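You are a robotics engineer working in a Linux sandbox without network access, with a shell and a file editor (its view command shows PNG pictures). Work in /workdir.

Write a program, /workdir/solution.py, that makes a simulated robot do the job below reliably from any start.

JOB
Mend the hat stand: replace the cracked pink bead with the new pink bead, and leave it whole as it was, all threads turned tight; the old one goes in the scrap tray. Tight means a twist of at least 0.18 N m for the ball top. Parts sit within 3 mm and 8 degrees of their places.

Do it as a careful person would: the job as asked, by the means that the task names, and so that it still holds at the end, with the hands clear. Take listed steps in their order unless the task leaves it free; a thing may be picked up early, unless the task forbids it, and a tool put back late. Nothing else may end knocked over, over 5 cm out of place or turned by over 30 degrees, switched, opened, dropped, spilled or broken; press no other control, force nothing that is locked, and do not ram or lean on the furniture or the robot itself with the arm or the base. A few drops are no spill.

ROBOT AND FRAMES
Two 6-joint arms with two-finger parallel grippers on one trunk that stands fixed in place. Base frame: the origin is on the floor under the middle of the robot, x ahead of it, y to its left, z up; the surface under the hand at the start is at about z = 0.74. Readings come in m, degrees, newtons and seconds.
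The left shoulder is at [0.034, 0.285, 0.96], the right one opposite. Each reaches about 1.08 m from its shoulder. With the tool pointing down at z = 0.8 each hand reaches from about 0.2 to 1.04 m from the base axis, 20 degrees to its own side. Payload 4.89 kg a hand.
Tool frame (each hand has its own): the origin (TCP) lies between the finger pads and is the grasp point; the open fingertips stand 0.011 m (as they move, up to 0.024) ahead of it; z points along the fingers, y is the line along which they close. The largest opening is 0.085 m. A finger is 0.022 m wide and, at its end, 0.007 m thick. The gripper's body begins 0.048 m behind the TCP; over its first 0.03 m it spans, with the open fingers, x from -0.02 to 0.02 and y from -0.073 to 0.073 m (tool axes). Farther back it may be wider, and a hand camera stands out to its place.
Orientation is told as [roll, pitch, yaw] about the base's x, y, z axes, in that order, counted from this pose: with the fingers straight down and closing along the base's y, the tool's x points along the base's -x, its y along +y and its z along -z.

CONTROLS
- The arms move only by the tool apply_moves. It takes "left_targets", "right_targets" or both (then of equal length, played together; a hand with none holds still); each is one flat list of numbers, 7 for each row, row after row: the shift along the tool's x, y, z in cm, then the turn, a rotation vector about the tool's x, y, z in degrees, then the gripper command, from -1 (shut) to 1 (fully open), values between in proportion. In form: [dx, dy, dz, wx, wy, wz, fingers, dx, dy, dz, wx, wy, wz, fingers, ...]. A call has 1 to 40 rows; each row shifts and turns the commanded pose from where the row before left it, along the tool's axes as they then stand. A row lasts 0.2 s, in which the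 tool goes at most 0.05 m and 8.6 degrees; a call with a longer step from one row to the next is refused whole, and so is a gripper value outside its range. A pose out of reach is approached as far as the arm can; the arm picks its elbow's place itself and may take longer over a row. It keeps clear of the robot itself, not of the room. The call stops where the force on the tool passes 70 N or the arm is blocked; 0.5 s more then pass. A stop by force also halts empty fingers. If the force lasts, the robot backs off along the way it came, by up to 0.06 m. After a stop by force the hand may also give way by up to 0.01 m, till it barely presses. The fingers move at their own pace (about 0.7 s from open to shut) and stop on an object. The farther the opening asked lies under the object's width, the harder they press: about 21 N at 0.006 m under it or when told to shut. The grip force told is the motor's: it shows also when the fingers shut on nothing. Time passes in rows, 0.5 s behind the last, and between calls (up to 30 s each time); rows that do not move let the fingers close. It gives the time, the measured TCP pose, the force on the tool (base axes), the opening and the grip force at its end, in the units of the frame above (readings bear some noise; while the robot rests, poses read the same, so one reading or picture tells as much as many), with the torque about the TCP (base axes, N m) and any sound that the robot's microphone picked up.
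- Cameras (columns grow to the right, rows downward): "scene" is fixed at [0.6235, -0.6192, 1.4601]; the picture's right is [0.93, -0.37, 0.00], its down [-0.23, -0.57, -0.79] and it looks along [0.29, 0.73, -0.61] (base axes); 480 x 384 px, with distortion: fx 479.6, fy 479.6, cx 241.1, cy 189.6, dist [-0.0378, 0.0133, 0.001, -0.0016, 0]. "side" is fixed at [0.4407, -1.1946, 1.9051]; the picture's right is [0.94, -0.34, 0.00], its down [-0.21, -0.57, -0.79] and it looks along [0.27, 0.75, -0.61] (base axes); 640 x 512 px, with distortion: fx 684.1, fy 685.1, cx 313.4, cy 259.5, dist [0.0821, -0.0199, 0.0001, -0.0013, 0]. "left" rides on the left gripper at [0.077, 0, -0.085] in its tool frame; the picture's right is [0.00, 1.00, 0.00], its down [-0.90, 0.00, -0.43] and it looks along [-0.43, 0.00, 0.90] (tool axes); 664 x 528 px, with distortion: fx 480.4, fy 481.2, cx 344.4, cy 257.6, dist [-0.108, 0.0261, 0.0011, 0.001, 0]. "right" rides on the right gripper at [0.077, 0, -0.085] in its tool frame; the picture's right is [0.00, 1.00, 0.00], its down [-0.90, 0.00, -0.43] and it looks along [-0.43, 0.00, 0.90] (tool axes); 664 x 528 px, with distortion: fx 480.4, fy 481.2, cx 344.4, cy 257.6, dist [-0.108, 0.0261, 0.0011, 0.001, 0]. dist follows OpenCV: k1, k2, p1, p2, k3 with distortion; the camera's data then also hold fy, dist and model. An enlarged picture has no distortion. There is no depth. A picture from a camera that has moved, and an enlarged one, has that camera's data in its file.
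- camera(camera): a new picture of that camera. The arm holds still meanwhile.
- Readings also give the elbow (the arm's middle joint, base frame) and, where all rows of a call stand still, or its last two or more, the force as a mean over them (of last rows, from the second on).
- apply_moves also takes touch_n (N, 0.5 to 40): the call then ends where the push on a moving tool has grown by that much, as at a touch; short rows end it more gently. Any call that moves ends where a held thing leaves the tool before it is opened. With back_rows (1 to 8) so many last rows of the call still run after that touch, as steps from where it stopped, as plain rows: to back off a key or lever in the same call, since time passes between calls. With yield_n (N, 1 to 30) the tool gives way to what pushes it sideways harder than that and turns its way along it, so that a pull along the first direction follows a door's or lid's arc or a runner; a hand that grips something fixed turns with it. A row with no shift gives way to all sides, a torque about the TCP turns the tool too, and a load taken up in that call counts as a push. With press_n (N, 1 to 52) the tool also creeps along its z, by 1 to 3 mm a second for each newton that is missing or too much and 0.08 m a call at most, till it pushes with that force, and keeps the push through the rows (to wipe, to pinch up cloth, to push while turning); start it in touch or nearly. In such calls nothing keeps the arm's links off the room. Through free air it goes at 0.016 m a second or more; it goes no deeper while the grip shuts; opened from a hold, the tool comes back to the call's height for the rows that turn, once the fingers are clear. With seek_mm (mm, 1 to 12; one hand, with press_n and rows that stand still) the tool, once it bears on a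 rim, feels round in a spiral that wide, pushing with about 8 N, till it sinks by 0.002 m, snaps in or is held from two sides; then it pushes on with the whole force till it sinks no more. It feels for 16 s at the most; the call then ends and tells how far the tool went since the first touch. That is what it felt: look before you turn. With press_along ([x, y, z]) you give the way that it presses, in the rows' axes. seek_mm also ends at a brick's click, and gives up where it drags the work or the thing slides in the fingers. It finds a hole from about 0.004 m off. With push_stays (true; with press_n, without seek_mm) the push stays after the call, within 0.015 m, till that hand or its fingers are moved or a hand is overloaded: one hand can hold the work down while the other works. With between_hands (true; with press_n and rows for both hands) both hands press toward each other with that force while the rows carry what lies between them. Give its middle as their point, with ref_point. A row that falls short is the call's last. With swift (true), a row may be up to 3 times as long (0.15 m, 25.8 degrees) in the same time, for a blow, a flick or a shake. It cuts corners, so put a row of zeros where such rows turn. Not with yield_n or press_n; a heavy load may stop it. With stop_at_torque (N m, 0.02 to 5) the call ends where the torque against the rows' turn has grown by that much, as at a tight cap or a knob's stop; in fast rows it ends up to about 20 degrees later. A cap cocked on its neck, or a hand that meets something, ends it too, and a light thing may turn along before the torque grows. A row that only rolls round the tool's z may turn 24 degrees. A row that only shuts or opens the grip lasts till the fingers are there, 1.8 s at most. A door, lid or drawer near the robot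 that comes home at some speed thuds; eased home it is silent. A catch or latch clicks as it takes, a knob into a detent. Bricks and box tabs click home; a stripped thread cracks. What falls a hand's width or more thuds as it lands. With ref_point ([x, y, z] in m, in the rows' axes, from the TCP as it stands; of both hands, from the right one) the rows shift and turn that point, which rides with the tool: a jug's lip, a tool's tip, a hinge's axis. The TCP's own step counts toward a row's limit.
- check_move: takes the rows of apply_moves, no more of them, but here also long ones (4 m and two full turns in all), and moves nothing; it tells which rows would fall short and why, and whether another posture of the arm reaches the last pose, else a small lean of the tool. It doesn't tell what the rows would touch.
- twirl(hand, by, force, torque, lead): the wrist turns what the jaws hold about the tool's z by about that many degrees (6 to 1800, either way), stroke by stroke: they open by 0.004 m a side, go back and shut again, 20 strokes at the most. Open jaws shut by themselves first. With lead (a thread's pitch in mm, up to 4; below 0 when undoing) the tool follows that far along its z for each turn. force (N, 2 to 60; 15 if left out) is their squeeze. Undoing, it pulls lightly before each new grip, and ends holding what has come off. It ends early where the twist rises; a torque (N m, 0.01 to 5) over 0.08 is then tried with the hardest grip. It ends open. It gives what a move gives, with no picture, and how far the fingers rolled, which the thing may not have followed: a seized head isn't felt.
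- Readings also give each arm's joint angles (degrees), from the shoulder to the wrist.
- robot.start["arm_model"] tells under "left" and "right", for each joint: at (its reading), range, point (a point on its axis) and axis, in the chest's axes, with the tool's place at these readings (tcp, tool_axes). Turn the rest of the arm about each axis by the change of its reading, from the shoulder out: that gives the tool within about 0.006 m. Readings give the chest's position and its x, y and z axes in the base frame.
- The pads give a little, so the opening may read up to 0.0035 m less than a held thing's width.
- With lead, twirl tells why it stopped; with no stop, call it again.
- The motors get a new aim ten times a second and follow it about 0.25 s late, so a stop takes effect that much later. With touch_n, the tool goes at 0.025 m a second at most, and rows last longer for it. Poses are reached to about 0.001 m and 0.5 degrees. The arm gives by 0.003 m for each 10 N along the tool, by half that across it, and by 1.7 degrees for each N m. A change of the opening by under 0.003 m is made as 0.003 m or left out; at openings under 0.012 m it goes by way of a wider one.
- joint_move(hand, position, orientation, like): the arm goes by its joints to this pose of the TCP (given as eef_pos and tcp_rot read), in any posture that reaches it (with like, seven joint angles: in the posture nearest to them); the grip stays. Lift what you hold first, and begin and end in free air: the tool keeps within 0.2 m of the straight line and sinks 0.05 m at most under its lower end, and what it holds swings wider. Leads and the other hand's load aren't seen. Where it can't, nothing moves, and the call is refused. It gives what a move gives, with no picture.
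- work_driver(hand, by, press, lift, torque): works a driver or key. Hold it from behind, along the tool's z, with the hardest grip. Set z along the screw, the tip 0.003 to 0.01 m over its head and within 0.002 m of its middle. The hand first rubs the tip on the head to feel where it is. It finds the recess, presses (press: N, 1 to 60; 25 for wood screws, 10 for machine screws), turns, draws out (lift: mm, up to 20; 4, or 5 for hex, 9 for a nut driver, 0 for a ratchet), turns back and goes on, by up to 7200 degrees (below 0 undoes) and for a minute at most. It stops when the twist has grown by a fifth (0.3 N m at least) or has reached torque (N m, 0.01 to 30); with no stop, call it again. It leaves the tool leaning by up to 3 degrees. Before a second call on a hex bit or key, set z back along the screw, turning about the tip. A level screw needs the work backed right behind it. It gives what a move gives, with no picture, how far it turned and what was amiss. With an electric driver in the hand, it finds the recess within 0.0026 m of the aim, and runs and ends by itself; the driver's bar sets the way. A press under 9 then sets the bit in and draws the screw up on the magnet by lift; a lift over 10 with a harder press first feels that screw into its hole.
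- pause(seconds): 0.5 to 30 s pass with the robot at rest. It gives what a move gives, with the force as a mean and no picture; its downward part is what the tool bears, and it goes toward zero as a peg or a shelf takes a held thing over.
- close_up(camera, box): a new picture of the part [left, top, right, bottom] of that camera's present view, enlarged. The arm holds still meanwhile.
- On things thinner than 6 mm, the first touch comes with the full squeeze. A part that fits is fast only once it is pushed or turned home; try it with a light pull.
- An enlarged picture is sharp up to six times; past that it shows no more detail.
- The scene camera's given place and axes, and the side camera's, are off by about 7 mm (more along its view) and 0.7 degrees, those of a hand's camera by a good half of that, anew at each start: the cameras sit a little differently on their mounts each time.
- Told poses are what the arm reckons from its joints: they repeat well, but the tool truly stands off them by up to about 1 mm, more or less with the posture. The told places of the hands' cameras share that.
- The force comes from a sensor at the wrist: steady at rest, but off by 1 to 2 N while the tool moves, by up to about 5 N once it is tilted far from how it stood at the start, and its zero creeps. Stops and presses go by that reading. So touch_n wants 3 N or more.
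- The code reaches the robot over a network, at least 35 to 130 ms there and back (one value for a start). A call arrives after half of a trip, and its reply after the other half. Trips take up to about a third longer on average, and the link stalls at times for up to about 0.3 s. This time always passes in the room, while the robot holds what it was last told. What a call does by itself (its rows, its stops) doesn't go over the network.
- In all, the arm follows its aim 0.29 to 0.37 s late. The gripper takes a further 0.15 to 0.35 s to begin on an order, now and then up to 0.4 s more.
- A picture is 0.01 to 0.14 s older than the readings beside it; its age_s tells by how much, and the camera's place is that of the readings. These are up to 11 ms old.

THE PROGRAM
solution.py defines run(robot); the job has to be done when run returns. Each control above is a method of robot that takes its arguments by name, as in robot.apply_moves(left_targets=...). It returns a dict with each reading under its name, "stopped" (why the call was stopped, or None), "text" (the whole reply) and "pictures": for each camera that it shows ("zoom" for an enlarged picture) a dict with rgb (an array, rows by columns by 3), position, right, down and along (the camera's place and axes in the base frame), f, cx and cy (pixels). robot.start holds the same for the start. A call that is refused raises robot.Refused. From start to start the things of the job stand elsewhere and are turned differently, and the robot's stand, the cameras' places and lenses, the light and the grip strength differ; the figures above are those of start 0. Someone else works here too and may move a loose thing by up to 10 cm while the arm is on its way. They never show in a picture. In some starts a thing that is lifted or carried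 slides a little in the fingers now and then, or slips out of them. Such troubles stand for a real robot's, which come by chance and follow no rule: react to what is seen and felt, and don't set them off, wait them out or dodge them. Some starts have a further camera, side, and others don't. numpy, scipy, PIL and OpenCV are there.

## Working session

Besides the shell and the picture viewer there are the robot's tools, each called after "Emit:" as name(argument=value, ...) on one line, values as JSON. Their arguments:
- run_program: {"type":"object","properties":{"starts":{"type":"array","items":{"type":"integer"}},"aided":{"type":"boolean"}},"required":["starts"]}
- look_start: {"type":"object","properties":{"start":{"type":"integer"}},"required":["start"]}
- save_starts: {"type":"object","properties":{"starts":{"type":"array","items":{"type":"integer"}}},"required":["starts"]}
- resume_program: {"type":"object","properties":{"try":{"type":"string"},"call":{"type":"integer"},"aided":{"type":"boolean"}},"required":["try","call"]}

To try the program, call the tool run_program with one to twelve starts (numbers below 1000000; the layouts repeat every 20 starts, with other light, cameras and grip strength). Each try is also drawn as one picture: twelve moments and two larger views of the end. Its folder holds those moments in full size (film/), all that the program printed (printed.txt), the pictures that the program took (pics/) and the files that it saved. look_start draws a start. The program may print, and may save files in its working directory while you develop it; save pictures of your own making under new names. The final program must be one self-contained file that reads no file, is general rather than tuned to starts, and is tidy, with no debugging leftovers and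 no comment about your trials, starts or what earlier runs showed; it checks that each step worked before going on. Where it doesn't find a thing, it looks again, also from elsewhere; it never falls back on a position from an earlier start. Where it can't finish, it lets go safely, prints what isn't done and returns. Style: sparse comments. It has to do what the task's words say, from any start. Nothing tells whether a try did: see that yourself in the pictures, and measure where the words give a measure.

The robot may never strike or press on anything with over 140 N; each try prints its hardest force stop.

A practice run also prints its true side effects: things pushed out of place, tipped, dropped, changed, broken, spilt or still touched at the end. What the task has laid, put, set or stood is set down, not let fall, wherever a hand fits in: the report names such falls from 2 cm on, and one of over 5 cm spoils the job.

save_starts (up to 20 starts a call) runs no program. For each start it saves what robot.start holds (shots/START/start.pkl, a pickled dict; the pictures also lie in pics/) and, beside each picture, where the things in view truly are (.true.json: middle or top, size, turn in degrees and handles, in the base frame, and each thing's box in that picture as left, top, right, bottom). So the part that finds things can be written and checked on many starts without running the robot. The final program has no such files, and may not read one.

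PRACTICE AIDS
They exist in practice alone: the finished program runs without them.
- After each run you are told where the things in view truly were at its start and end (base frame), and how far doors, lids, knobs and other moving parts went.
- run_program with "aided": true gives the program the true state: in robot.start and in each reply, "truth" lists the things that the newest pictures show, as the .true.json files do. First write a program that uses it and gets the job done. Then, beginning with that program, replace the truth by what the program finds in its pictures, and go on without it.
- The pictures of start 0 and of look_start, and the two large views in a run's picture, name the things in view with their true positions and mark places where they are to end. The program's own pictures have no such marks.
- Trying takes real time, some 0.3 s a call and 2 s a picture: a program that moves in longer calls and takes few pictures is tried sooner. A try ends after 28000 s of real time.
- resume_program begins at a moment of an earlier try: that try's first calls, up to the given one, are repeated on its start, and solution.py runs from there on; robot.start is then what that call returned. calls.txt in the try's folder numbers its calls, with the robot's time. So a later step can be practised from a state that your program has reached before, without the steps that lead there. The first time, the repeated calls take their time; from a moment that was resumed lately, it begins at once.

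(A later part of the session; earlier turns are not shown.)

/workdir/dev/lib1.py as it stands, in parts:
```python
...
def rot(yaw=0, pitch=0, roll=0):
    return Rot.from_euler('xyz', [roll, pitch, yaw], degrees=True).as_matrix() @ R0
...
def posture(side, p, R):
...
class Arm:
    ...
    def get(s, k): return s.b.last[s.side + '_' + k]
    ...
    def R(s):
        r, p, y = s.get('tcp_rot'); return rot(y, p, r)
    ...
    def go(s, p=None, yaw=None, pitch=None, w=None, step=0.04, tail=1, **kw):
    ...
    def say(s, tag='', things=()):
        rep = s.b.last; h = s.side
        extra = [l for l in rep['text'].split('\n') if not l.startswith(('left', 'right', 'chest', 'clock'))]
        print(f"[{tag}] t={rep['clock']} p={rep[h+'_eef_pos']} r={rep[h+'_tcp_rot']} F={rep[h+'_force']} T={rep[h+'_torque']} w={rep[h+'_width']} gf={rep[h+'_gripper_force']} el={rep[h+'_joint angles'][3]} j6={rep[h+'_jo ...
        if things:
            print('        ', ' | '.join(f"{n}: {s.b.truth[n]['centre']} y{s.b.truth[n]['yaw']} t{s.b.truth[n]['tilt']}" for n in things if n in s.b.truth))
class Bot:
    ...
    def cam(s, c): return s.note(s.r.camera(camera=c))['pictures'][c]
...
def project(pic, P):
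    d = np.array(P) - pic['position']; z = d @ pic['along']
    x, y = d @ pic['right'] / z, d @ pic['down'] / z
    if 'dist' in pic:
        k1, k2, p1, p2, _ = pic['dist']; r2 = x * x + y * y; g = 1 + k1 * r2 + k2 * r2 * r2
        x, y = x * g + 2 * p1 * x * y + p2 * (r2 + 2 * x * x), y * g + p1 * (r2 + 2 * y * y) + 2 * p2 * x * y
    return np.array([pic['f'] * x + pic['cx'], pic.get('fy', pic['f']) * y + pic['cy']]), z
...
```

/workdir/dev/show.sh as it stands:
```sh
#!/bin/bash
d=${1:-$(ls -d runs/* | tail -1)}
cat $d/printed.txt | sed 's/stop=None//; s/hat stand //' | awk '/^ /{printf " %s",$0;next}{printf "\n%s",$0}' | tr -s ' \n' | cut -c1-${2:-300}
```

```bash
cd /workdir; for d in $(ls -d runs/* | tail -2); do echo "== $d"; dev/show.sh $d 260; done
```

```text
== runs/006_start0

pitch 0 reach (np.float64(0.7919282307244179), np.float64(-2.0356893332394225e-15), np.float64(-14.676665985248423))
truth in move 11 []
[pressed] t=20.5 p=[0.8561, 0.0728, 0.9349] r=[0.0, -0.2, -165.3] F=[0.0, 0.4, 5.7] T=[0.0, 0.05, 0.0] w=0.0541 gf=20.8 el=30.0 j6=-150.7 
[turned 300] t=27.3 p=[0.856, 0.073, 0.936] r=[0.0, -0.1, 135.1] F=[0.3, 0.4, 3.1] T=[-0.02, 0.06, -0.04] w=0.0541 gf=21.1 el=29.9 j6=149.8 ball top: [0.856, 0.073, 0.938] y-157.0 t0 | foot: [0.856, 0.073, 0.835] y-97.0 t0
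[turned 1200] t=74.8 p=[0.8562, 0.0731, 0.9378] r=[-0.2, -0.1, 135.3] F=[0.5, 0.3, 0.1] T=[-0.07, 0.02, 0.02] w=0.0541 gf=21.0 el=29.9 j6=150.1 ball top: [0.856, 0.073, 0.941] y24.0 t0 | foot: [0.856, 0.073, 0.835] y-97.0 t0 pull 1800 3.1 -1.9 0.0
[turned 2100] t=127.1 p=[0.8552, 0.0717, 0.9422] r=[0.0, -0.1, 135.6] F=[-1.9, 0.1, 3.1] T=[0.01, 0.12, 0.01] w=0.0541 gf=20.8 el=29.2 j6=150.4 ball top: [0.856, 0.071, 0.944] y-155.0 t0 | foot: [0.855, 0.071, 0.836] y-91.0 t0 pull 2100 3.1 -2.3 0.0001
[turned 2400] t=146.0 p=[0.8558, 0.0719, 0.9429] r=[0.3, -0.1, 135.9] F=[0.1, -3.0, 2.7] T=[0.02, 0.0, 0.0] w=0.0541 gf=20.8 el=28.6 j6=150.6 ball top: [0.855, 0.073, 0.945] y145.0 t1 | foot: [0.855, 0.072, 0.835] y-91.0 t0 pull 2400 2.7 -0.1 0.0011
[turned 2700] t=165.0 p=[0.8558, 0.0723, 0.9434] r=[0.3, 0.1, 135.3] F=[-0.3, -2.6, 0.8] T=[0.0, 0.01, 0.0] w=0.0536 gf=20.3 el=29.1 j6=149.9 ball top: [0.855, 0.073, 0.945] y86.0 t1 | foot: [0.855, 0.072, 0.835] y-91.0 t0 pull 2700 0.8 -0.5 0.0019
<off> t=167.7 ball top inhand [-1.6 -0.4 -1.1] tilt 1 w 0.0536 at [0.855 0.074 0.952] []
<back> t=172.5 ball top inhand [-1.6 -0.5 -1.3] tilt 1 w 0.0536 at [0.828 0.08 0.952] []
spots [0.855 0.332 0.749] [0.855 0.472 0.749]
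<carried> t=175.3 ball top inhand [-0.9 0.1 -1.7] tilt 1 w 0.0536 at [0.855 0.332 0.952] []
<low> t=177.5 ball top inhand [-1.6 0.2 -1.1] tilt 1 w 0.0536 at [0.855 0.332 0.782] []
[touch] t=179.4 p=[0.8538, 0.3312, 0.7735] r=[-0.4, 0.0, 3.2] F=[-0.2, 0.1, 1.3] T=[-0.04, -0.02, 0.03] w=0.0536 gf=20.0 el=65.0 j6=-0.2 stop=stopped in row 6 (left hand): the force on the tool changed 
put ball top [0.855 0.331 0.775] 0
<grip> t=198.8 teal bead inhand [0.1 0.3 6.1] tilt 0 w 0.0448 at [0.855 0.072 0.893] []
<lift> t=200.9 teal bead inhand [ 0.9 -0.2 6.3] tilt 0 w 0.0448 at [0.856 0.072 0.95 ] []
<carried> t=204.7 teal bead inhand [0.1 0.1 6. ] tilt 0 w 0.0448 at [0.855 0.472 0.951] []
<low> t=206.8 teal bead inhand [ 0.4 -0.3 5.9] tilt 0 w 0.0448 at [0.855 0.472 0.775] []
[touch] t=208.7 p=[0.8513, 0.4723, 0.7738] r=[0.3, 35.2, 173.4] F=[-0.7, 1.5, -1.0] T=[-0.11, -0.25, -0.11] w=0.0448 gf=20.8 el=93.5 j6=159.6 stop=stopped in row 6 (left hand): the force on the tool changed 
put teal bead [0.856 0.472 0.767] 0
<grip> t=226.8 cracked pink bead inhand [ 0.3 -0.4 5.3] tilt 0 w 0.0445 at [0.855 0.072 0.857] []
<lift> t=229.8 cracked pink bead inhand [ 0.9 -0.9 5.8] tilt 0 w 0.0445 at [0.856 0.072 0.951] []
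<carried> t=232.2 cracked pink bead inhand [0.8 0.1 6.1] tilt 0 w 0.0445 at [ 0.814 -0.117 0.951] []
<low> t=234.3 cracked pink bead inhand [ 0.9 -0.5 5.5] tilt 0 w 0.0445 at [ 0.813 -0.115 0.78 ] []
[touch] t=236.2 p=[0.81, -0.1125, 0.7777] r=[-0.1, 35.2, 132.9] F=[-0.8, 0.3, -0.1] T=[-0.05, -0.14, 0.07] w=0.0445 gf=20.6 el=65.0 j6=160.3 stop=stopped in row 6 (left hand): the force on the tool changed 
put cracked pink bead [ 0.81 -0.115 0.771] 0
<grip> t=254.0 pink bead inhand [-1.6 -0.6 7. ] tilt 0 w 0.0445 at [0.863 0.188 0.767] []
<lift> t=258.7 pink bead inhand [-1.7 -0.8 6.8] tilt 0 w 0.0445 at [0.863 0.188 0.947] []
<carried> t=260.5 pink bead inhand [-1.8 -0.6 6.3] tilt 0 w 0.0445 at [0.854 0.072 0.949] []
[ins] t=270.3 p=[0.8529, 0.0733, 0.8637] r=[0.1, 35.1, 144.8] F=[-2.0, 1.4, 5.0] T=[-0.06, -0.22, 0.01] w=0.0445 gf=20.2 el=78.1 j6=159.7 pink bead: [0.855, 0.072, 0.857] y61.0 t0 | foot: [0.855, 0.072, 0.835] y-91.0 t0
<in> t=270.3 pink bead inhand [-1.8 -0.2 6.9] tilt 0 w 0.0445 at [0.855 0.072 0.857] []
on pink bead [0.855 0.072 0.857] 0
<grip> t=289.1 teal bead inhand [-1.1 0.2 7.4] tilt 0 w 0.0448 at [0.856 0.472 0.767] []
<lift> t=293.8 teal bead inhand [-0.4 -0. 7. ] tilt 0 w 0.0448 at [0.857 0.472 0.947] []
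<carried> t=297.6 teal bead inhand [-0.5 -0.3 7.4] tilt 1 w 0.0448 at [0.857 0.072 0.948] []
[ins] t=307.5 p=[0.852, 0.0731, 0.8996] r=[0.0, 35.0, 145.4] F=[-2.2, 1.2, 4.6] T=[-0.21, -0.14, -0.02] w=0.0448 gf=20.7 el=77.4 j6=160.3 teal bead: [0.855, 0.071, 0.893] y-91.0 t0 | foot: [0.855, 0.072, 0.835] y-91.0 t0
<in> t=307.5 teal bead inhand [-0.8 0. 7.5] tilt 0 w 0.0448 at [0.855 0.071 0.893] []
on teal bead [0.855 0.071 0.893] 0
<grip> t=327.5 ball top inhand [ 0.1 0.5 -1.9] tilt 0 w 0.0531 at [0.855 0.331 0.775] []
<lift> t=329.8 ball top inhand [ 0. -0.1 -2. ] tilt 0 w 0.0531 at [0.835 0.336 0.954] []
<carried> t=334.2 ball top inhand [ 0.1 -0.6 -1.3] tilt 0 w 0.0531 at [0.826 0.08 0.953] []
<over> t=339.3 ball top inhand [ 0.2 -0.5 -1.2] tilt 0 w 0.0531 at [0.856 0.072 0.951] []
[sit] t=342.3 p=[0.8547, 0.072, 0.9427] r=[-0.1, 0.4, 135.0] F=[0.3, 0.4, 0.9] T=[-0.08, 0.04, 0.01] w=0.0531 gf=20.6 el=30.6 j6=149.7 stop=stopped in row 12 (left hand): the force on the tool changed ball top: [0.855, 0.072, 0.944] y88.0 t0 | foot: [0.855, 0.
[screwed 300] t=349.9 p=[0.8547, 0.0718, 0.9417] r=[0.0, 0.2, -165.2] F=[1.5, 0.3, 0.7] T=[0.1, 0.12, -0.02] w=0.0531 gf=20.1 el=30.2 j6=-150.4 ball top: [0.855, 0.072, 0.943] y148.0 t0 | foot: [0.855, 0.072, 0.835] y-91.0 t0
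[screwed 1200] t=410.6 p=[0.8557, 0.0722, 0.9388] r=[0.0, -0.2, -164.7] F=[1.9, 1.1, 0.1] T=[-0.05, 0.04, 0.0] w=0.0528 gf=20.3 el=29.4 j6=-150.0 ball top: [0.855, 0.072, 0.94] y-30.0 t0 | foot: [0.855, 0.072, 0.835] y-93.0 t0
[screwed 2100] t=472.1 p=[0.855, 0.072, 0.9352] r=[0.0, 0.0, -164.5] F=[0.0, 0.3, 0.9] T=[-0.01, 0.0, -0.03] w=0.0528 gf=20.4 el=30.6 j6=-149.8 ball top: [0.855, 0.072, 0.937] y150.0 t0 | foot: [0.855, 0.072, 0.835] y-95.0 t0
[screwed 2166] t=487.0 p=[0.8551, 0.0723, 0.9355] r=[0.1, -0.1, 69.8] F=[0.7, 0.1, 1.7] T=[0.01, 0.01, -0.09] w=0.0528 gf=20.7 el=30.4 j6=84.5 stop=stopped in row 7 (left hand): the torque grew by the amount ball top: [0.855, 0.072, 0.937] y85.0 t0 | foot: [0.
[tight] t=490.2 p=[0.8551, 0.0723, 0.9354] r=[0.1, -0.1, 66.4] F=[0.5, 0.1, 7.6] T=[0.01, 0.1, 0.12] w=0.0528 gf=20.9 el=30.4 j6=81.2 ball top: [0.855, 0.072, 0.937] y81.0 t0 | foot: [0.855, 0.072, 0.835] y-95.0 t0
[tight] t=491.9 p=[0.8551, 0.0723, 0.9354] r=[0.0, -0.1, 62.4] F=[0.7, 0.3, 8.0] T=[0.0, 0.13, 0.17] w=0.0528 gf=20.9 el=30.5 j6=77.2 ball top: [0.855, 0.072, 0.937] y77.0 t0 | foot: [0.855, 0.072, 0.835] y-95.0 t0
[tight] t=493.7 p=[0.8552, 0.0723, 0.9354] r=[0.0, -0.1, 58.5] F=[0.0, 0.0, 7.2] T=[0.03, 0.04, 0.19] w=0.0528 gf=20.9 el=30.7 j6=73.3 ball top: [0.855, 0.072, 0.937] y73.0 t0 | foot: [0.855, 0.072, 0.835] y-95.0 t0
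[tight] t=495.4 p=[0.8552, 0.0723, 0.9353] r=[-0.2, -0.2, 54.5] F=[-0.2, 0.3, 7.1] T=[-0.01, 0.02, 0.25] w=0.0528 gf=21.4 el=31.0 j6=69.3 ball top: [0.855, 0.072, 0.937] y70.0 t0 | foot: [0.855, 0.072, 0.835] y-95.0 t0
[tight] t=497.1 p=[0.8552, 0.0723, 0.935] r=[-0.1, -0.2, 50.4] F=[-0.8, 0.6, 7.1] T=[-0.02, 0.0, 0.31] w=0.0528 gf=20.5 el=30.9 j6=65.2 ball top: [0.855, 0.072, 0.937] y66.0 t0 | foot: [0.855, 0.072, 0.835] y-97.0 t0
== runs/006_start3

pitch -8 reach (np.float64(0.7811736561087473), np.float64(1.4016226862890267e-15), np.float64(12.006117602205768))
truth in move 11 []
[pressed] t=22.1 p=[0.8967, -0.1048, 0.9345] r=[0.0, -8.2, -48.1] F=[-0.1, 0.0, 4.7] T=[-0.03, 0.08, -0.01] w=0.0543 gf=23.0 el=23.8 j6=61.8 
[turned 120] t=29.1 p=[0.8972, -0.105, 0.9348] r=[0.0, -8.1, 72.4] F=[1.1, -0.8, 3.7] T=[0.02, -0.02, 0.0] w=0.0543 gf=22.3 el=28.7 j6=-62.1 ball top: [0.897, -0.103, 0.937] y39.0 t0 | foot: [0.897, -0.103, 0.835] y-77.0 t0
[turned 480] t=84.8 p=[0.8969, -0.1048, 0.9362] r=[-0.2, -8.4, 72.1] F=[0.3, 0.6, 3.0] T=[-0.05, 0.04, -0.03] w=0.0543 gf=23.1 el=29.5 j6=-61.8 ball top: [0.897, -0.104, 0.938] y39.0 t0 | foot: [0.897, -0.104, 0.835] y-71.0 t0
[turned 840] t=141.2 p=[0.8969, -0.1038, 0.9376] r=[-0.3, -7.9, 71.8] F=[0.6, 2.5, 4.9] T=[0.0, 0.13, -0.01] w=0.0543 gf=22.6 el=28.7 j6=-61.4 ball top: [0.896, -0.104, 0.939] y39.0 t0 | foot: [0.896, -0.104, 0.835] y-71.0 t0
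[turned 1200] t=196.8 p=[0.8968, -0.1042, 0.939] r=[-0.4, -7.9, 72.0] F=[0.3, 2.4, 3.2] T=[0.06, 0.07, 0.0] w=0.0543 gf=22.6 el=28.8 j6=-61.6 ball top: [0.896, -0.104, 0.941] y39.0 t0 | foot: [0.896, -0.104, 0.835] y-71.0 t0
[turned 1560] t=252.0 p=[0.8965, -0.1053, 0.9404] r=[0.1, -7.7, 72.0] F=[1.1, 0.6, 5.0] T=[0.02, 0.14, -0.01] w=0.0543 gf=23.0 el=27.5 j6=-61.6 ball top: [0.896, -0.104, 0.942] y40.0 t0 | foot: [0.896, -0.104, 0.835] y-71.0 t0 pull 1800 6.3 2.1 0.0001
[turned 1920] t=308.1 p=[0.8967, -0.105, 0.9411] r=[-0.2, -8.2, 72.2] F=[1.1, 0.0, 5.0] T=[0.01, 0.12, 0.0] w=0.0543 gf=22.6 el=28.6 j6=-61.9 ball top: [0.896, -0.104, 0.943] y40.0 t0 | foot: [0.896, -0.104, 0.835] y-71.0 t0 pull 1920 5.0 -2.3 0.0
[turned 2040] t=328.6 p=[0.8968, -0.1048, 0.9416] r=[0.0, -8.0, 72.3] F=[-0.1, 0.6, 4.4] T=[0.0, 0.06, -0.02] w=0.0543 gf=23.0 el=27.6 j6=-62.0 ball top: [0.896, -0.104, 0.944] y160.0 t0 | foot: [0.897, -0.104, 0.835] y-70.0 t0 pull 2040 4.4 -0.3 0.0001
[turned 2160] t=349.6 p=[0.8966, -0.1054, 0.9418] r=[-0.3, -8.3, 71.7] F=[1.7, -1.1, 2.3] T=[-0.12, 0.07, -0.02] w=0.0543 gf=22.3 el=29.1 j6=-61.3 ball top: [0.896, -0.104, 0.944] y-80.0 t0 | foot: [0.896, -0.104, 0.835] y-70.0 t0 pull 2160 2.3 -2.7 0.0
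[turned 2280] t=370.3 p=[0.8965, -0.1052, 0.9421] r=[0.0, -7.9, 72.4] F=[0.4, -0.3, 3.2] T=[0.09, 0.06, 0.02] w=0.0543 gf=23.2 el=27.7 j6=-62.1 ball top: [0.896, -0.104, 0.944] y41.0 t0 | foot: [0.896, -0.104, 0.835] y-71.0 t0 pull 2280 3.2 -0.9 0.0007
[turned 2400] t=391.3 p=[0.8965, -0.105, 0.9429] r=[-0.2, -7.9, 72.0] F=[0.8, 0.5, 4.0] T=[-0.05, 0.16, 0.02] w=0.0543 gf=22.8 el=28.1 j6=-61.7 ball top: [0.896, -0.104, 0.944] y160.0 t0 | foot: [0.896, -0.104, 0.835] y-70.0 t0 pull 2400 4.0 0.0 0.0005
[turned 2520] t=412.4 p=[0.8968, -0.1047, 0.9429] r=[-0.2, -7.9, 72.4] F=[1.1, -0.3, 3.1] T=[0.11, 0.15, 0.03] w=0.0543 gf=22.6 el=27.7 j6=-62.0 ball top: [0.896, -0.105, 0.944] y-80.0 t0 | foot: [0.896, -0.104, 0.835] y-70.0 t0 pull 2520 3.1 -1.3 0.001
[turned 2640] t=433.1 p=[0.8966, -0.1055, 0.9432] r=[-0.1, -8.2, 71.7] F=[0.7, 0.2, 2.6] T=[-0.03, 0.08, 0.03] w=0.0543 gf=22.9 el=28.4 j6=-61.5 ball top: [0.896, -0.105, 0.944] y40.0 t0 | foot: [0.896, -0.104, 0.835] y-70.0 t0 pull 2640 2.6 -0.5 0.0008
[turned 2760] t=454.2 p=[0.8969, -0.1052, 0.9432] r=[0.2, -7.6, 71.5] F=[0.1, -0.6, 2.7] T=[0.1, -0.04, 0.03] w=0.0543 gf=22.9 el=26.4 j6=-61.2 ball top: [0.897, -0.104, 0.944] y161.0 t0 | foot: [0.896, -0.104, 0.835] y-70.0 t0 pull 2760 2.7 -0.9 0.0008
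[turned 2880] t=475.0 p=[0.8967, -0.1053, 0.9448] r=[-0.1, -8.0, 72.0] F=[-0.3, -1.1, 4.8] T=[0.03, 0.02, 0.01] w=0.0549 gf=22.8 el=27.6 j6=-61.7 ball top: [0.896, -0.105, 0.944] y-79.0 t0 | foot: [0.896, -0.104, 0.835] y-70.0 t0 pull 2880 4.8 0.1 0.0001
[turned 3000] t=495.5 p=[0.8969, -0.1057, 0.9449] r=[0.1, -8.0, 72.4] F=[0.9, -0.1, 3.8] T=[0.0, 0.09, 0.04] w=0.0549 gf=22.3 el=26.9 j6=-62.2 ball top: [0.897, -0.105, 0.944] y42.0 t0 | foot: [0.896, -0.104, 0.835] y-70.0 t0 pull 3000 3.8 -0.1 0.0008
<off> t=499.6 ball top inhand [-1.2 0.6 1.1] tilt 0 w 0.0549 at [ 0.897 -0.104 0.95 ] []
<back> t=502.3 ball top inhand [0.5 0.7 0.9] tilt 0 w 0.0549 at [ 0.867 -0.111 0.95 ] []
spots [ 0.896 -0.284 0.749] [ 0.896 -0.424 0.749]
<carried> t=504.8 ball top inhand [ 1.2 1.5 10.2] tilt 1 w 0.0549 at [ 0.897 -0.283 0.941] []
<low> t=507.1 ball top inhand [1.1 0.9 9.6] tilt 1 w 0.0549 at [ 0.896 -0.284 0.783] []
[touch] t=509.4 p=[0.8961, -0.2851, 0.7848] r=[0.3, -7.8, 0.4] F=[-0.3, -0.2, 0.6] T=[0.02, -0.03, 0.02] w=0.0549 gf=22.1 el=60.5 j6=-0.4 stop=stopped in row 8 (right hand): the force on the tool changed 
put ball top [ 0.896 -0.284 0.775] 0
<grip> t=530.0 teal bead inhand [ 0.5 -0.9 5.8] tilt 0 w 0.0437 at [ 0.896 -0.103 0.893] []
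<lift> t=532.4 teal bead inhand [ 0.6 -0.8 5.9] tilt 0 w 0.0437 at [ 0.896 -0.103 0.951] []
<carried> t=535.6 teal bead inhand [ 1.2 -0.7 5.4] tilt 0 w 0.0424 at [ 0.895 -0.424 0.952] []
<low> t=537.9 teal bead inhand [ 0.8 -0.5 4.9] tilt 0 w 0.0424 at [ 0.896 -0.424 0.775] []
[touch] t=539.7 p=[0.8927, -0.4249, 0.7745] r=[0.1, 35.0, -169.6] F=[1.3, -0.4, 0.7] T=[0.0, 0.17, 0.05] w=0.0424 gf=20.8 el=85.4 j6=160.1 stop=stopped in row 5 (right hand): the force on the tool changed 
put teal bead [ 0.896 -0.424 0.767] 0
<grip> t=558.1 cracked pink bead inhand [ 0.8 -0.8 6.1] tilt 0 w 0.0437 at [ 0.896 -0.103 0.857] []
<lift> t=561.1 cracked pink bead inhand [ 0.8 -0.9 6.6] tilt 0 w 0.0437 at [ 0.896 -0.103 0.951] []
<carried> t=563.5 cracked pink bead inhand [ 1.1 -0.4 6.6] tilt 0 w 0.0437 at [ 0.754 -0.002 0.951] []
<low> t=565.8 cracked pink bead inhand [ 1. -0.8 6.1] tilt 0 w 0.0437 at [ 0.754 -0.001 0.78 ] []
[touch] t=567.9 p=[0.7514, -0.0045, 0.7782] r=[0.0, 35.0, -138.4] F=[2.6, -0.7, 0.9] T=[0.03, 0.26, 0.18] w=0.0437 gf=22.5 el=90.8 j6=159.7 stop=stopped in row 6 (right hand): the force on the tool changed 
put cracked pink bead [ 0.753 -0.004 0.771] 0
<grip> t=588.0 pink bead inhand [-1.5 -0.5 8. ] tilt 0 w 0.0439 at [0.781 0.16 0.767] []
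<lift> t=592.8 pink bead inhand [-2.1 -1.1 8.4] tilt 0 w 0.0439 at [0.78 0.16 0.946] []
<carried> t=596.0 pink bead inhand [-1.3 -1.3 8. ] tilt 0 w 0.0439 at [ 0.896 -0.104 0.948] []
[ins] t=608.8 p=[0.8934, -0.1067, 0.8645] r=[0.1, 35.2, -147.9] F=[4.6, 0.8, 4.3] T=[0.01, 0.14, 0.09] w=0.0439 gf=22.8 el=72.3 j6=160.1 pink bead: [0.896, -0.104, 0.857] y132.0 t0 | foot: [0.896, -0.104, 0.835] y-70.0 t0
<in> t=608.8 pink bead inhand [-1.4 -0.9 8.2] tilt 0 w 0.0439 at [ 0.896 -0.104 0.857] []
on pink bead [ 0.896 -0.104 0.857] 0
<grip> t=624.3 teal bead inhand [-1.1 -1.4 8.2] tilt 0 w 0.0429 at [ 0.896 -0.423 0.767] []
<lift> t=629.2 teal bead inhand [-0.6 -1. 8.3] tilt 0 w 0.0429 at [ 0.897 -0.423 0.946] []
<carried> t=632.6 teal bead inhand [-1.3 -0.9 8.4] tilt 0 w 0.0429 at [ 0.897 -0.105 0.948] []
[ins] t=638.9 p=[0.8939, -0.1065, 0.9007] r=[-0.1, 35.0, -147.6] F=[1.0, -1.0, 4.1] T=[-0.04, 0.18, 0.13] w=0.0429 gf=22.5 el=71.1 j6=159.8 teal bead: [0.897, -0.104, 0.893] y-76.0 t0 | foot: [0.896, -0.104, 0.835] y-70.0 t0
<in> t=638.9 teal bead inhand [-1.2 -0.4 8.6] tilt 0 w 0.0429 at [ 0.897 -0.104 0.893] []
on teal bead [ 0.897 -0.103 0.893] 0
<grip> t=660.3 ball top inhand [ 0.2 0.6 -1.4] tilt 0 w 0.0543 at [ 0.896 -0.284 0.775] []
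<lift> t=662.5 ball top inhand [ 0.2 0.7 -1.1] tilt 0 w 0.0543 at [ 0.876 -0.287 0.953] []
<carried> t=664.4 ball top inhand [ 91.2 -65.4 165.7] tilt 122 w 0.0 at [ 0.843 -0.31 0.775] ['heard: thud', 'stopped in row 4 (right hand): the held thing left the tool; the commanded pose is now the measured one'] dropped [ 0.843 -0.31 0.775] {'name': 'ball 
```

```bash
cd /workdir; python3 -c "
import pickle,numpy as np,cv2
ims=[]
for s,c in ((7,'left'),(4,'right')):
    d=pickle.load(open(f'shots/{s}/start.pkl','rb'))
    im=d['pictures'][c]['rgb'][310:,:]
    im=(255*(im/255.)**0.6).astype(np.uint8)
    ims.append(cv2.resize(im,None,fx=2.8,fy=2.8,interpolation=cv2.INTER_CUBIC))
cv2.imwrite('my/a.png',np.vstack(ims)[...,::-1])
"; ls runs/006_start3/pics/*_right.png | tr '\n' ' '
```

```text
runs/006_start3/pics/000_right.png runs/006_start3/pics/007_right.png runs/006_start3/pics/309_right.png runs/006_start3/pics/311_right.png runs/006_start3/pics/315_right.png runs/006_start3/pics/317_right.png runs/006_start3/pics/321_right.png runs/006_start3/pics/326_right.png runs/006_start3/pics/332_right.png runs/006_start3/pics/334_right.png runs/006_start3/pics/336_right.png runs/006_start3/pics/338_right.png runs/006_start3/pics/340_right.png runs/006_start3/pics/345_right.png runs/006_start3/pics/351_right.png runs/006_start3/pics/357_right.png runs/006_start3/pics/359_right.png runs/006_start3/pics/361_right.png runs/006_start3/pics/364_right.png runs/006_start3/pics/366_right.png runs/006_start3/pics/370_right.png runs/006_start3/pics/376_right.png runs/006_start3/pics/382_right.png runs/006_start3/pics/384_right.png runs/006_start3/pics/386_right.png runs/006_start3/pics/389_right.png runs/006_start3/pics/390_right.png runs/006_start3/pics/396_right.png runs/006_start3/pics/399_right.png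 runs/006_start3/pics/404_right.png runs/006_start3/pics/407_right.png runs/006_start3/pics/409_right.png runs/006_start3/pics/411_right.png runs/006_start3/pics/414_right.png runs/006_start3/pics/415_right.png runs/006_start3/pics/418_right.png runs/006_start3/pics/421_right.png runs/006_start3/pics/426_right.png runs/006_start3/pics/433_right.png runs/006_start3/pics/435_right.png runs/006_start3/pics/438_right.png 
```

View /workdir/my/a.png

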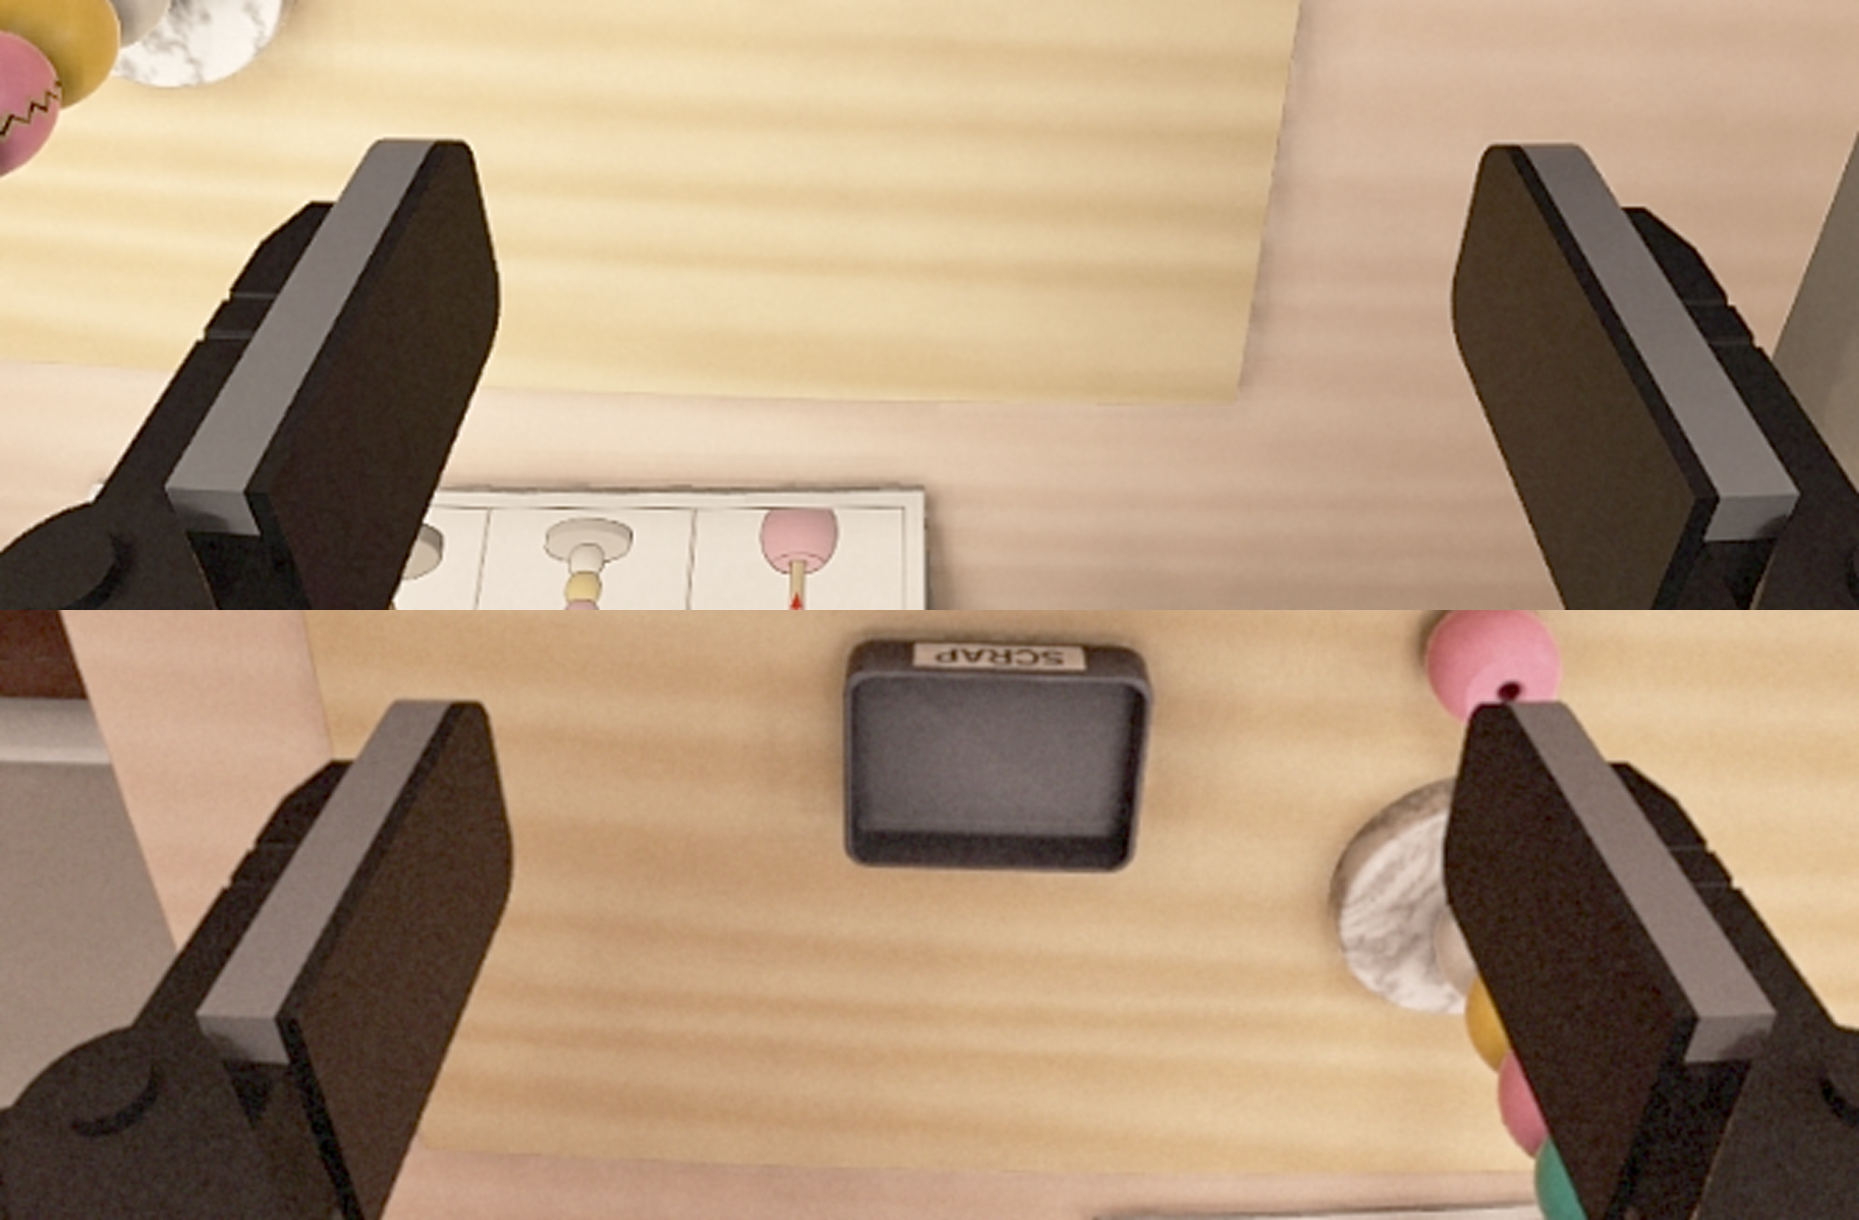

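```bash
cd /workdir; cat > dev/v0.py <<'EOF'
import cv2, json, pickle
import numpy as np
from scipy.ndimage import gaussian_filter1d
from scipy.optimize import least_squares
from scipy.spatial.transform import Rotation as Rot
UP = np.array([0.0, 0.0, 1.0]); DOWN_TOOL = np.diag([-1.0, 1.0, -1.0])
def unit(v): return v / np.linalg.norm(v, axis=-1, keepdims=True)
def orient(yaw, pitch=0.0, roll=0.0):
    return Rot.from_euler("xyz", [roll, pitch, yaw], degrees=True).as_matrix() @ DOWN_TOOL
class View:
    def __init__(self, pic, mount=np.zeros(6)):
        self.pic = pic
        self.rgb = pic["rgb"].astype(np.float32)
        axes = np.array([pic["right"], pic["down"], pic["along"]], float)
        self.eye = np.array(pic["position"]) + mount[:3] @ axes
        self.axes = Rot.from_rotvec(mount[3:]).as_matrix() @ axes
        self.focal = np.array([pic["f"], pic.get("fy", pic["f"])])
        self.middle = np.array([pic["cx"], pic["cy"]]) + OFF
        self.dist = np.array(pic.get("dist", np.zeros(5)), float)
    def project(self, points):
        q = (points - self.eye) @ self.axes.T
        depth = np.maximum(q[..., 2], 1e-3)
        x, y = np.clip(q[..., 0] / depth, -2, 2), np.clip(q[..., 1] / depth, -2, 2)
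        k1, k2, p1, p2, _ = self.dist
        r2 = x * x + y * y
        gain = 1 + k1 * r2 + k2 * r2 * r2
        u = x * gain + 2 * p1 * x * y + p2 * (r2 + 2 * x * x)
        v = y * gain + p1 * (r2 + 2 * y * y) + 2 * p2 * x * y
        return np.stack([u, v], -1) * self.focal + self.middle
    def ray(self, uv):
        flat = ((np.asarray(uv, float) - self.middle) / self.focal).reshape(-1, 1, 2)
        xy = cv2.undistortPoints(flat, np.eye(3), self.dist).reshape(np.shape(uv))
        return unit(np.concatenate([xy, np.ones_like(xy[..., :1])], -1) @ self.axes)
OFF = 0.0
def sample(img, uv):
    uv = np.asarray(uv, np.float32)
    return cv2.remap(img, uv[..., 0], uv[..., 1], cv2.INTER_LINEAR, borderMode=cv2.BORDER_REPLICATE)
def find_edges(img, uv, normal, span, sign=0):
    steps = np.arange(-span - 2, span + 2.01, 0.5)
    line = uv[:, None] + normal[:, None] * steps[:, None]
    side = normal[:, None, ::-1] * [1, -1]
    profile = sum(sample(img, line + k * side) for k in (-1.2, 0, 1.2)) / 3
    slope = gaussian_filter1d(profile, 2.0, axis=1, order=1, mode="nearest")
    power = sign * slope if sign else np.linalg.norm(slope, axis=-1)
    best = 4 + np.argmax((power * (1 - 0.5 * (steps / (span + 2)) ** 2))[:, 4:-4], axis=1)
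    a, b, c = (power[np.arange(len(uv)), best + k] for k in (-1, 0, 1))
    shift = np.clip(0.5 * (a - c) / np.minimum(a - 2 * b + c, -1e-9), -1, 1)
    return uv + normal * (steps[best] + 0.5 * shift)[:, None], b
def load(path):
    d = json.load(open(path + '.json')); d['rgb'] = cv2.imread(path + '.png')[..., ::-1]; return d
EOF
cat > dev/t_fing.py <<'EOF'
import sys; sys.path.insert(0,'dev')
from v0 import *
def edges(q):
    xf,xn,zt,yi,yo=q
    E=[((xf,yi,0.004),(xf,yi,-0.022),10),((-0.006,yi,zt),(0.006,yi,zt),8),((xn,0.0445,zt),(xn,0.0485,zt),5),((xn,yo,0.0075),(xn,yo,0.0025),4)]
    P=[];T=[];I=[]
    for s in (1,-1):
        for k,(a,b,n) in enumerate(E):
            a=np.array(a)*[1,s,1]; b=np.array(b)*[1,s,1]
            P+=list(np.linspace(a,b,n)); T+=[unit(b-a)]*n; I+=[k]*n
    return np.array(P),np.array(T),np.array(I)
Q=np.array([-0.011,0.011,0.011,0.0425,0.05])
res=[];ims=[];N=[]
for s in range(20):
    d=pickle.load(open(f'shots/{s}/start.pkl','rb'))
    for h in ('left','right'):
        r,p,y=d[h+'_tcp_rot']; R=orient(y,p,r); t=np.array(d[h+'_eef_pos']); pic=d['pictures'][h]
        N.append([*(R.T@(pic['position']-t)),*(R.T@pic['along'])])
        P,T,I=edges(Q); W=P@R.T+t
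        v=View(pic); g=cv2.GaussianBlur(np.sqrt(v.rgb.mean(2)),(0,0),0.6)
        uv=v.project(W); tg=unit(v.project(W+1e-4*T@R.T)-uv); n=tg[:,::-1]*[1,-1]
        cen=v.project(np.array([[0,0.046*np.sign(p[1]),-0.005] for p in P])@R.T+t)
        n*=np.sign(((uv-cen)*n).sum(1))[:,None]
        m=np.zeros(6)
        for span in (35,14,6,3):
            uv=View(pic,m).project(W); e,pw=find_edges(g,uv,n,span,1)
            f=lambda m:np.r_[((View(pic,m).project(W)-e)*n).sum(1),m[:3]/0.01,m[3:]/[0.001,0.001,0.01]]
            o=least_squares(f,m,loss='cauchy',f_scale=span/6,x_scale=0.001); m=o.x
        r=o.fun[:len(W)]
        res.append([*(m[:3]*1000),*np.degrees(m[3:]),*[np.median(r[I==k]) for k in range(4)],np.mean(abs(r)<1)])
        print(s,h,np.round(res[-1],2),d[h+'_width'])
        im=pic['rgb'].copy()
        for u in View(pic,m).project(W): cv2.circle(im,tuple(np.round(u).astype(int)),1,(0,255,0),-1)
        ims.append(im[310:])
res=np.array(res); print(res.mean(0).round(2),res.std(0).round(2)); print(np.mean(N,0),np.std(N,0))
cv2.imwrite('my/a.png',np.vstack([np.hstack(ims[i*2:i*2+2]) for i in range(4)])[...,::-1])
EOF
python3 dev/t_fing.py
```

```text
0 left [ 2.25 -2.74 12.37 -0.   -0.   -0.13  3.16 -0.11  3.32 -0.    0.46] 0.0851
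0 right [-0.51 -0.86  1.95 -0.   -0.   -0.06  3.45 -0.11  2.98  0.01  0.44] 0.0851
1 left [ 1.8  -1.55  0.02 -0.   -0.   -0.22  1.83 -0.11  3.35  1.26  0.57] 0.0852
1 right [-2.08  0.29 -5.9  -0.    0.   -0.17  1.8  -0.13  3.13 -0.04  0.57] 0.0852
2 left [-5.29  0.99  3.93 -0.   -0.    0.44  0.34 -0.1   4.    2.6   0.72] 0.0852
2 right [ 1.4   0.43  1.45 -0.   -0.   -0.42  1.8  -0.12  3.27  0.09  0.59] 0.0852
3 left [-0.14 -3.18  0.18 -0.    0.    0.83  1.72 -0.04  3.21  1.59  0.56] 0.0853
3 right [ 0.96 -0.21 -0.62 -0.    0.   -0.58  1.76 -0.    2.55  1.3   0.56] 0.0853
4 left [-1.34 -0.13 -0.05 -0.    0.   -0.54  3.17 -0.28  1.94 -0.06  0.39] 0.0853
4 right [-0.37 -1.61  1.6  -0.   -0.   -1.02  1.78 -0.4   0.61  1.3   0.56] 0.0853
5 left [-0.06 -0.68 -4.38 -0.    0.    0.81  1.62 -0.12  2.72  1.38  0.56] 0.0851
5 right [ 5.11 -0.28  1.11 -0.   -0.   -0.5   1.79 -0.03  3.12  1.83  0.57] 0.0851
6 left [ 1.02 -1.67  0.7  -0.   -0.   -0.08  3.18 -0.09  3.07  0.02  0.44] 0.0853
6 right [-4.37 -0.09  2.22 -0.   -0.   -0.6   1.4  -0.17  2.03 -0.31  0.54] 0.0853
7 left [-0.97 -5.1   4.66 -0.   -0.   -0.4   1.78 -0.14  1.44 -1.16  0.44] 0.0852
7 right [ 0.58 -1.67  2.65 -0.   -0.    0.11  2.72 -0.1   3.05  0.03  0.44] 0.0852
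8 left [-3.88  0.07  2.04 -0.   -0.   -0.91  2.6  -0.12  2.01 -0.1   0.54] 0.0853
8 right [ 2.37  1.83 -2.04 -0.   -0.    0.54  1.96 -0.1   3.32  0.13  0.56] 0.0853
9 left [ 2.85 -2.98 -0.21 -0.    0.    0.38  0.61 -0.07  2.06  0.05  0.59] 0.0853
9 right [ 0.45 -4.15  8.26  0.   -0.    0.09  2.77 -0.56  2.01 -0.11  0.44] 0.0853
10 left [ 2.93 -2.67  2.24 -0.   -0.   -0.07  2.92 -0.15  2.76  0.01  0.44] 0.0853
10 right [-2.02 -6.88 -7.26 -0.    0.    0.38  3.25 -0.25  1.12 -0.3   0.43] 0.0853
11 left [ 4.94  1.38  6.   -0.   -0.    0.25  2.02 -0.28  1.99  1.2   0.54] 0.0853
11 right [-2.45 -0.63  8.74 -0.   -0.01 -0.89  1.71 -0.15  0.45 -0.49  0.57] 0.0853
12 left [-0.21 -2.7   3.34 -0.   -0.    0.02  3.15 -0.07  3.43  0.05  0.46] 0.0853
12 right [ 0.21  2.15 -9.97 -0.   -0.    0.71  1.75 -0.06  3.44  1.03  0.56] 0.0853
13 left [-1.28 -0.7   1.75 -0.   -0.   -1.03  3.15 -0.1   0.09 -0.54  0.56] 0.0853
13 right [-2.09 -1.93  3.75 -0.    0.   -0.08  3.19 -0.11  2.85 -0.01  0.44] 0.0853
14 left [-3.23  1.61 -9.6  -0.    0.   -1.18  1.9  -0.26  0.51  1.03  0.69] 0.0853
14 right [-2.17  1.01  1.75 -0.   -0.   -1.13  2.37 -0.22  0.23  0.04  0.67] 0.0853
15 left [ 0.37  0.06  5.78 -0.    0.    0.25  3.81 -0.18  1.76 -0.89  0.46] 0.0851
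15 right [ 2.25  0.21 -2.69 -0.    0.    0.04  3.5  -0.18  1.71 -0.34  0.48] 0.0851
16 left [ 3.92  1.66 -6.43 -0.   -0.    0.82  2.39 -0.19  2.28  0.82  0.59] 0.0852
16 right [-0.42  1.72 -2.55 -0.   -0.    0.36  2.03 -0.08  3.94  0.96  0.56] 0.0852
17 left [-1.43 -0.88 -1.04 -0.   -0.   -1.02  2.38 -0.19  0.91  0.08  0.57] 0.085
17 right [ 3.1  -2.14  4.14 -0.    0.   -1.07  0.78 -0.01  3.07  0.16  0.54] 0.085
18 left [ 2.51 -1.45  0.89 -0.   -0.   -0.21  3.17 -0.09  3.41  0.03  0.44] 0.0852
18 right [-1.15 -3.78 -2.32 -0.    0.    0.52  2.63 -0.18  2.26 -0.19  0.57] 0.0852
19 left [-0.46  2.57  2.16 -0.    0.   -0.73  1.74  0.05  0.46  1.28  0.56] 0.0851
19 right [-1.12  0.03 -7.5  -0.    0.    0.91  0.74 -0.15  2.29  0.15  0.59] 0.0851
[ 0.05 -0.87  0.53 -0.   -0.   -0.14  2.25 -0.14  2.3   0.35  0.53] [2.39 2.04 4.74 0.   0.   0.61 0.84 0.11 1.07 0.78 0.07]
[ 7.67538736e-02 -1.12957713e-04 -8.45459578e-02 -4.30440466e-01
 -6.64341603e-05  9.02626808e-01] [0.00055484 0.00051833 0.00018    0.00090056 0.00111531 0.00041865]
```

```bash
cd /workdir; cat > dev/p6.py <<'EOF'
def run(robot):
    b=Bot(robot); log=[]
    def shot(a,tag):
        pic=b.cam(a.side); log.append(dict(tag=tag,side=a.side,pic=pic,p=a.p,R=a.R,w=a.get('width'),truth=dict(b.truth)))
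    for a,s in ((b.left,1),(b.right,-1)):
        a.go([0.6,0.2*s,1.1],0,-15); shot(a,'survey')
    c=b.T('ball top'); a,o,s=(b.left,b.right,1) if c[1]>0 else (b.right,b.left,-1)
    o.go([0.5,-0.4*s,1.1])
    az=posture(a.side,c,rot())[2]; u=np.array([np.cos(np.radians(az)),np.sin(np.radians(az)),0])
    if np.hypot(c[0]-0.06,c[1]-0.42*s)<0.865:
        for d,yaw,pitch in ((0.16,0,-45),(0.09,0,-30),(0.065,0,0),(0.065,-90,0),(0.065,-165,0),(0.065,90,0),(0.065,165,0),(0.07,160,35),(0.15,160,35),(0.09,160,55)):
            a.go([*a.p[:2],max(a.p[2],1.005)])
            a.go(c-rot(az+yaw,pitch)[:,2]*d,az+yaw,pitch,tail=3); shot(a,'ball')
    pickle.dump(log,open('log.pkl','wb'))
EOF
cat dev/lib1.py dev/p6.py > solution.py
```

```text
(no output)
```

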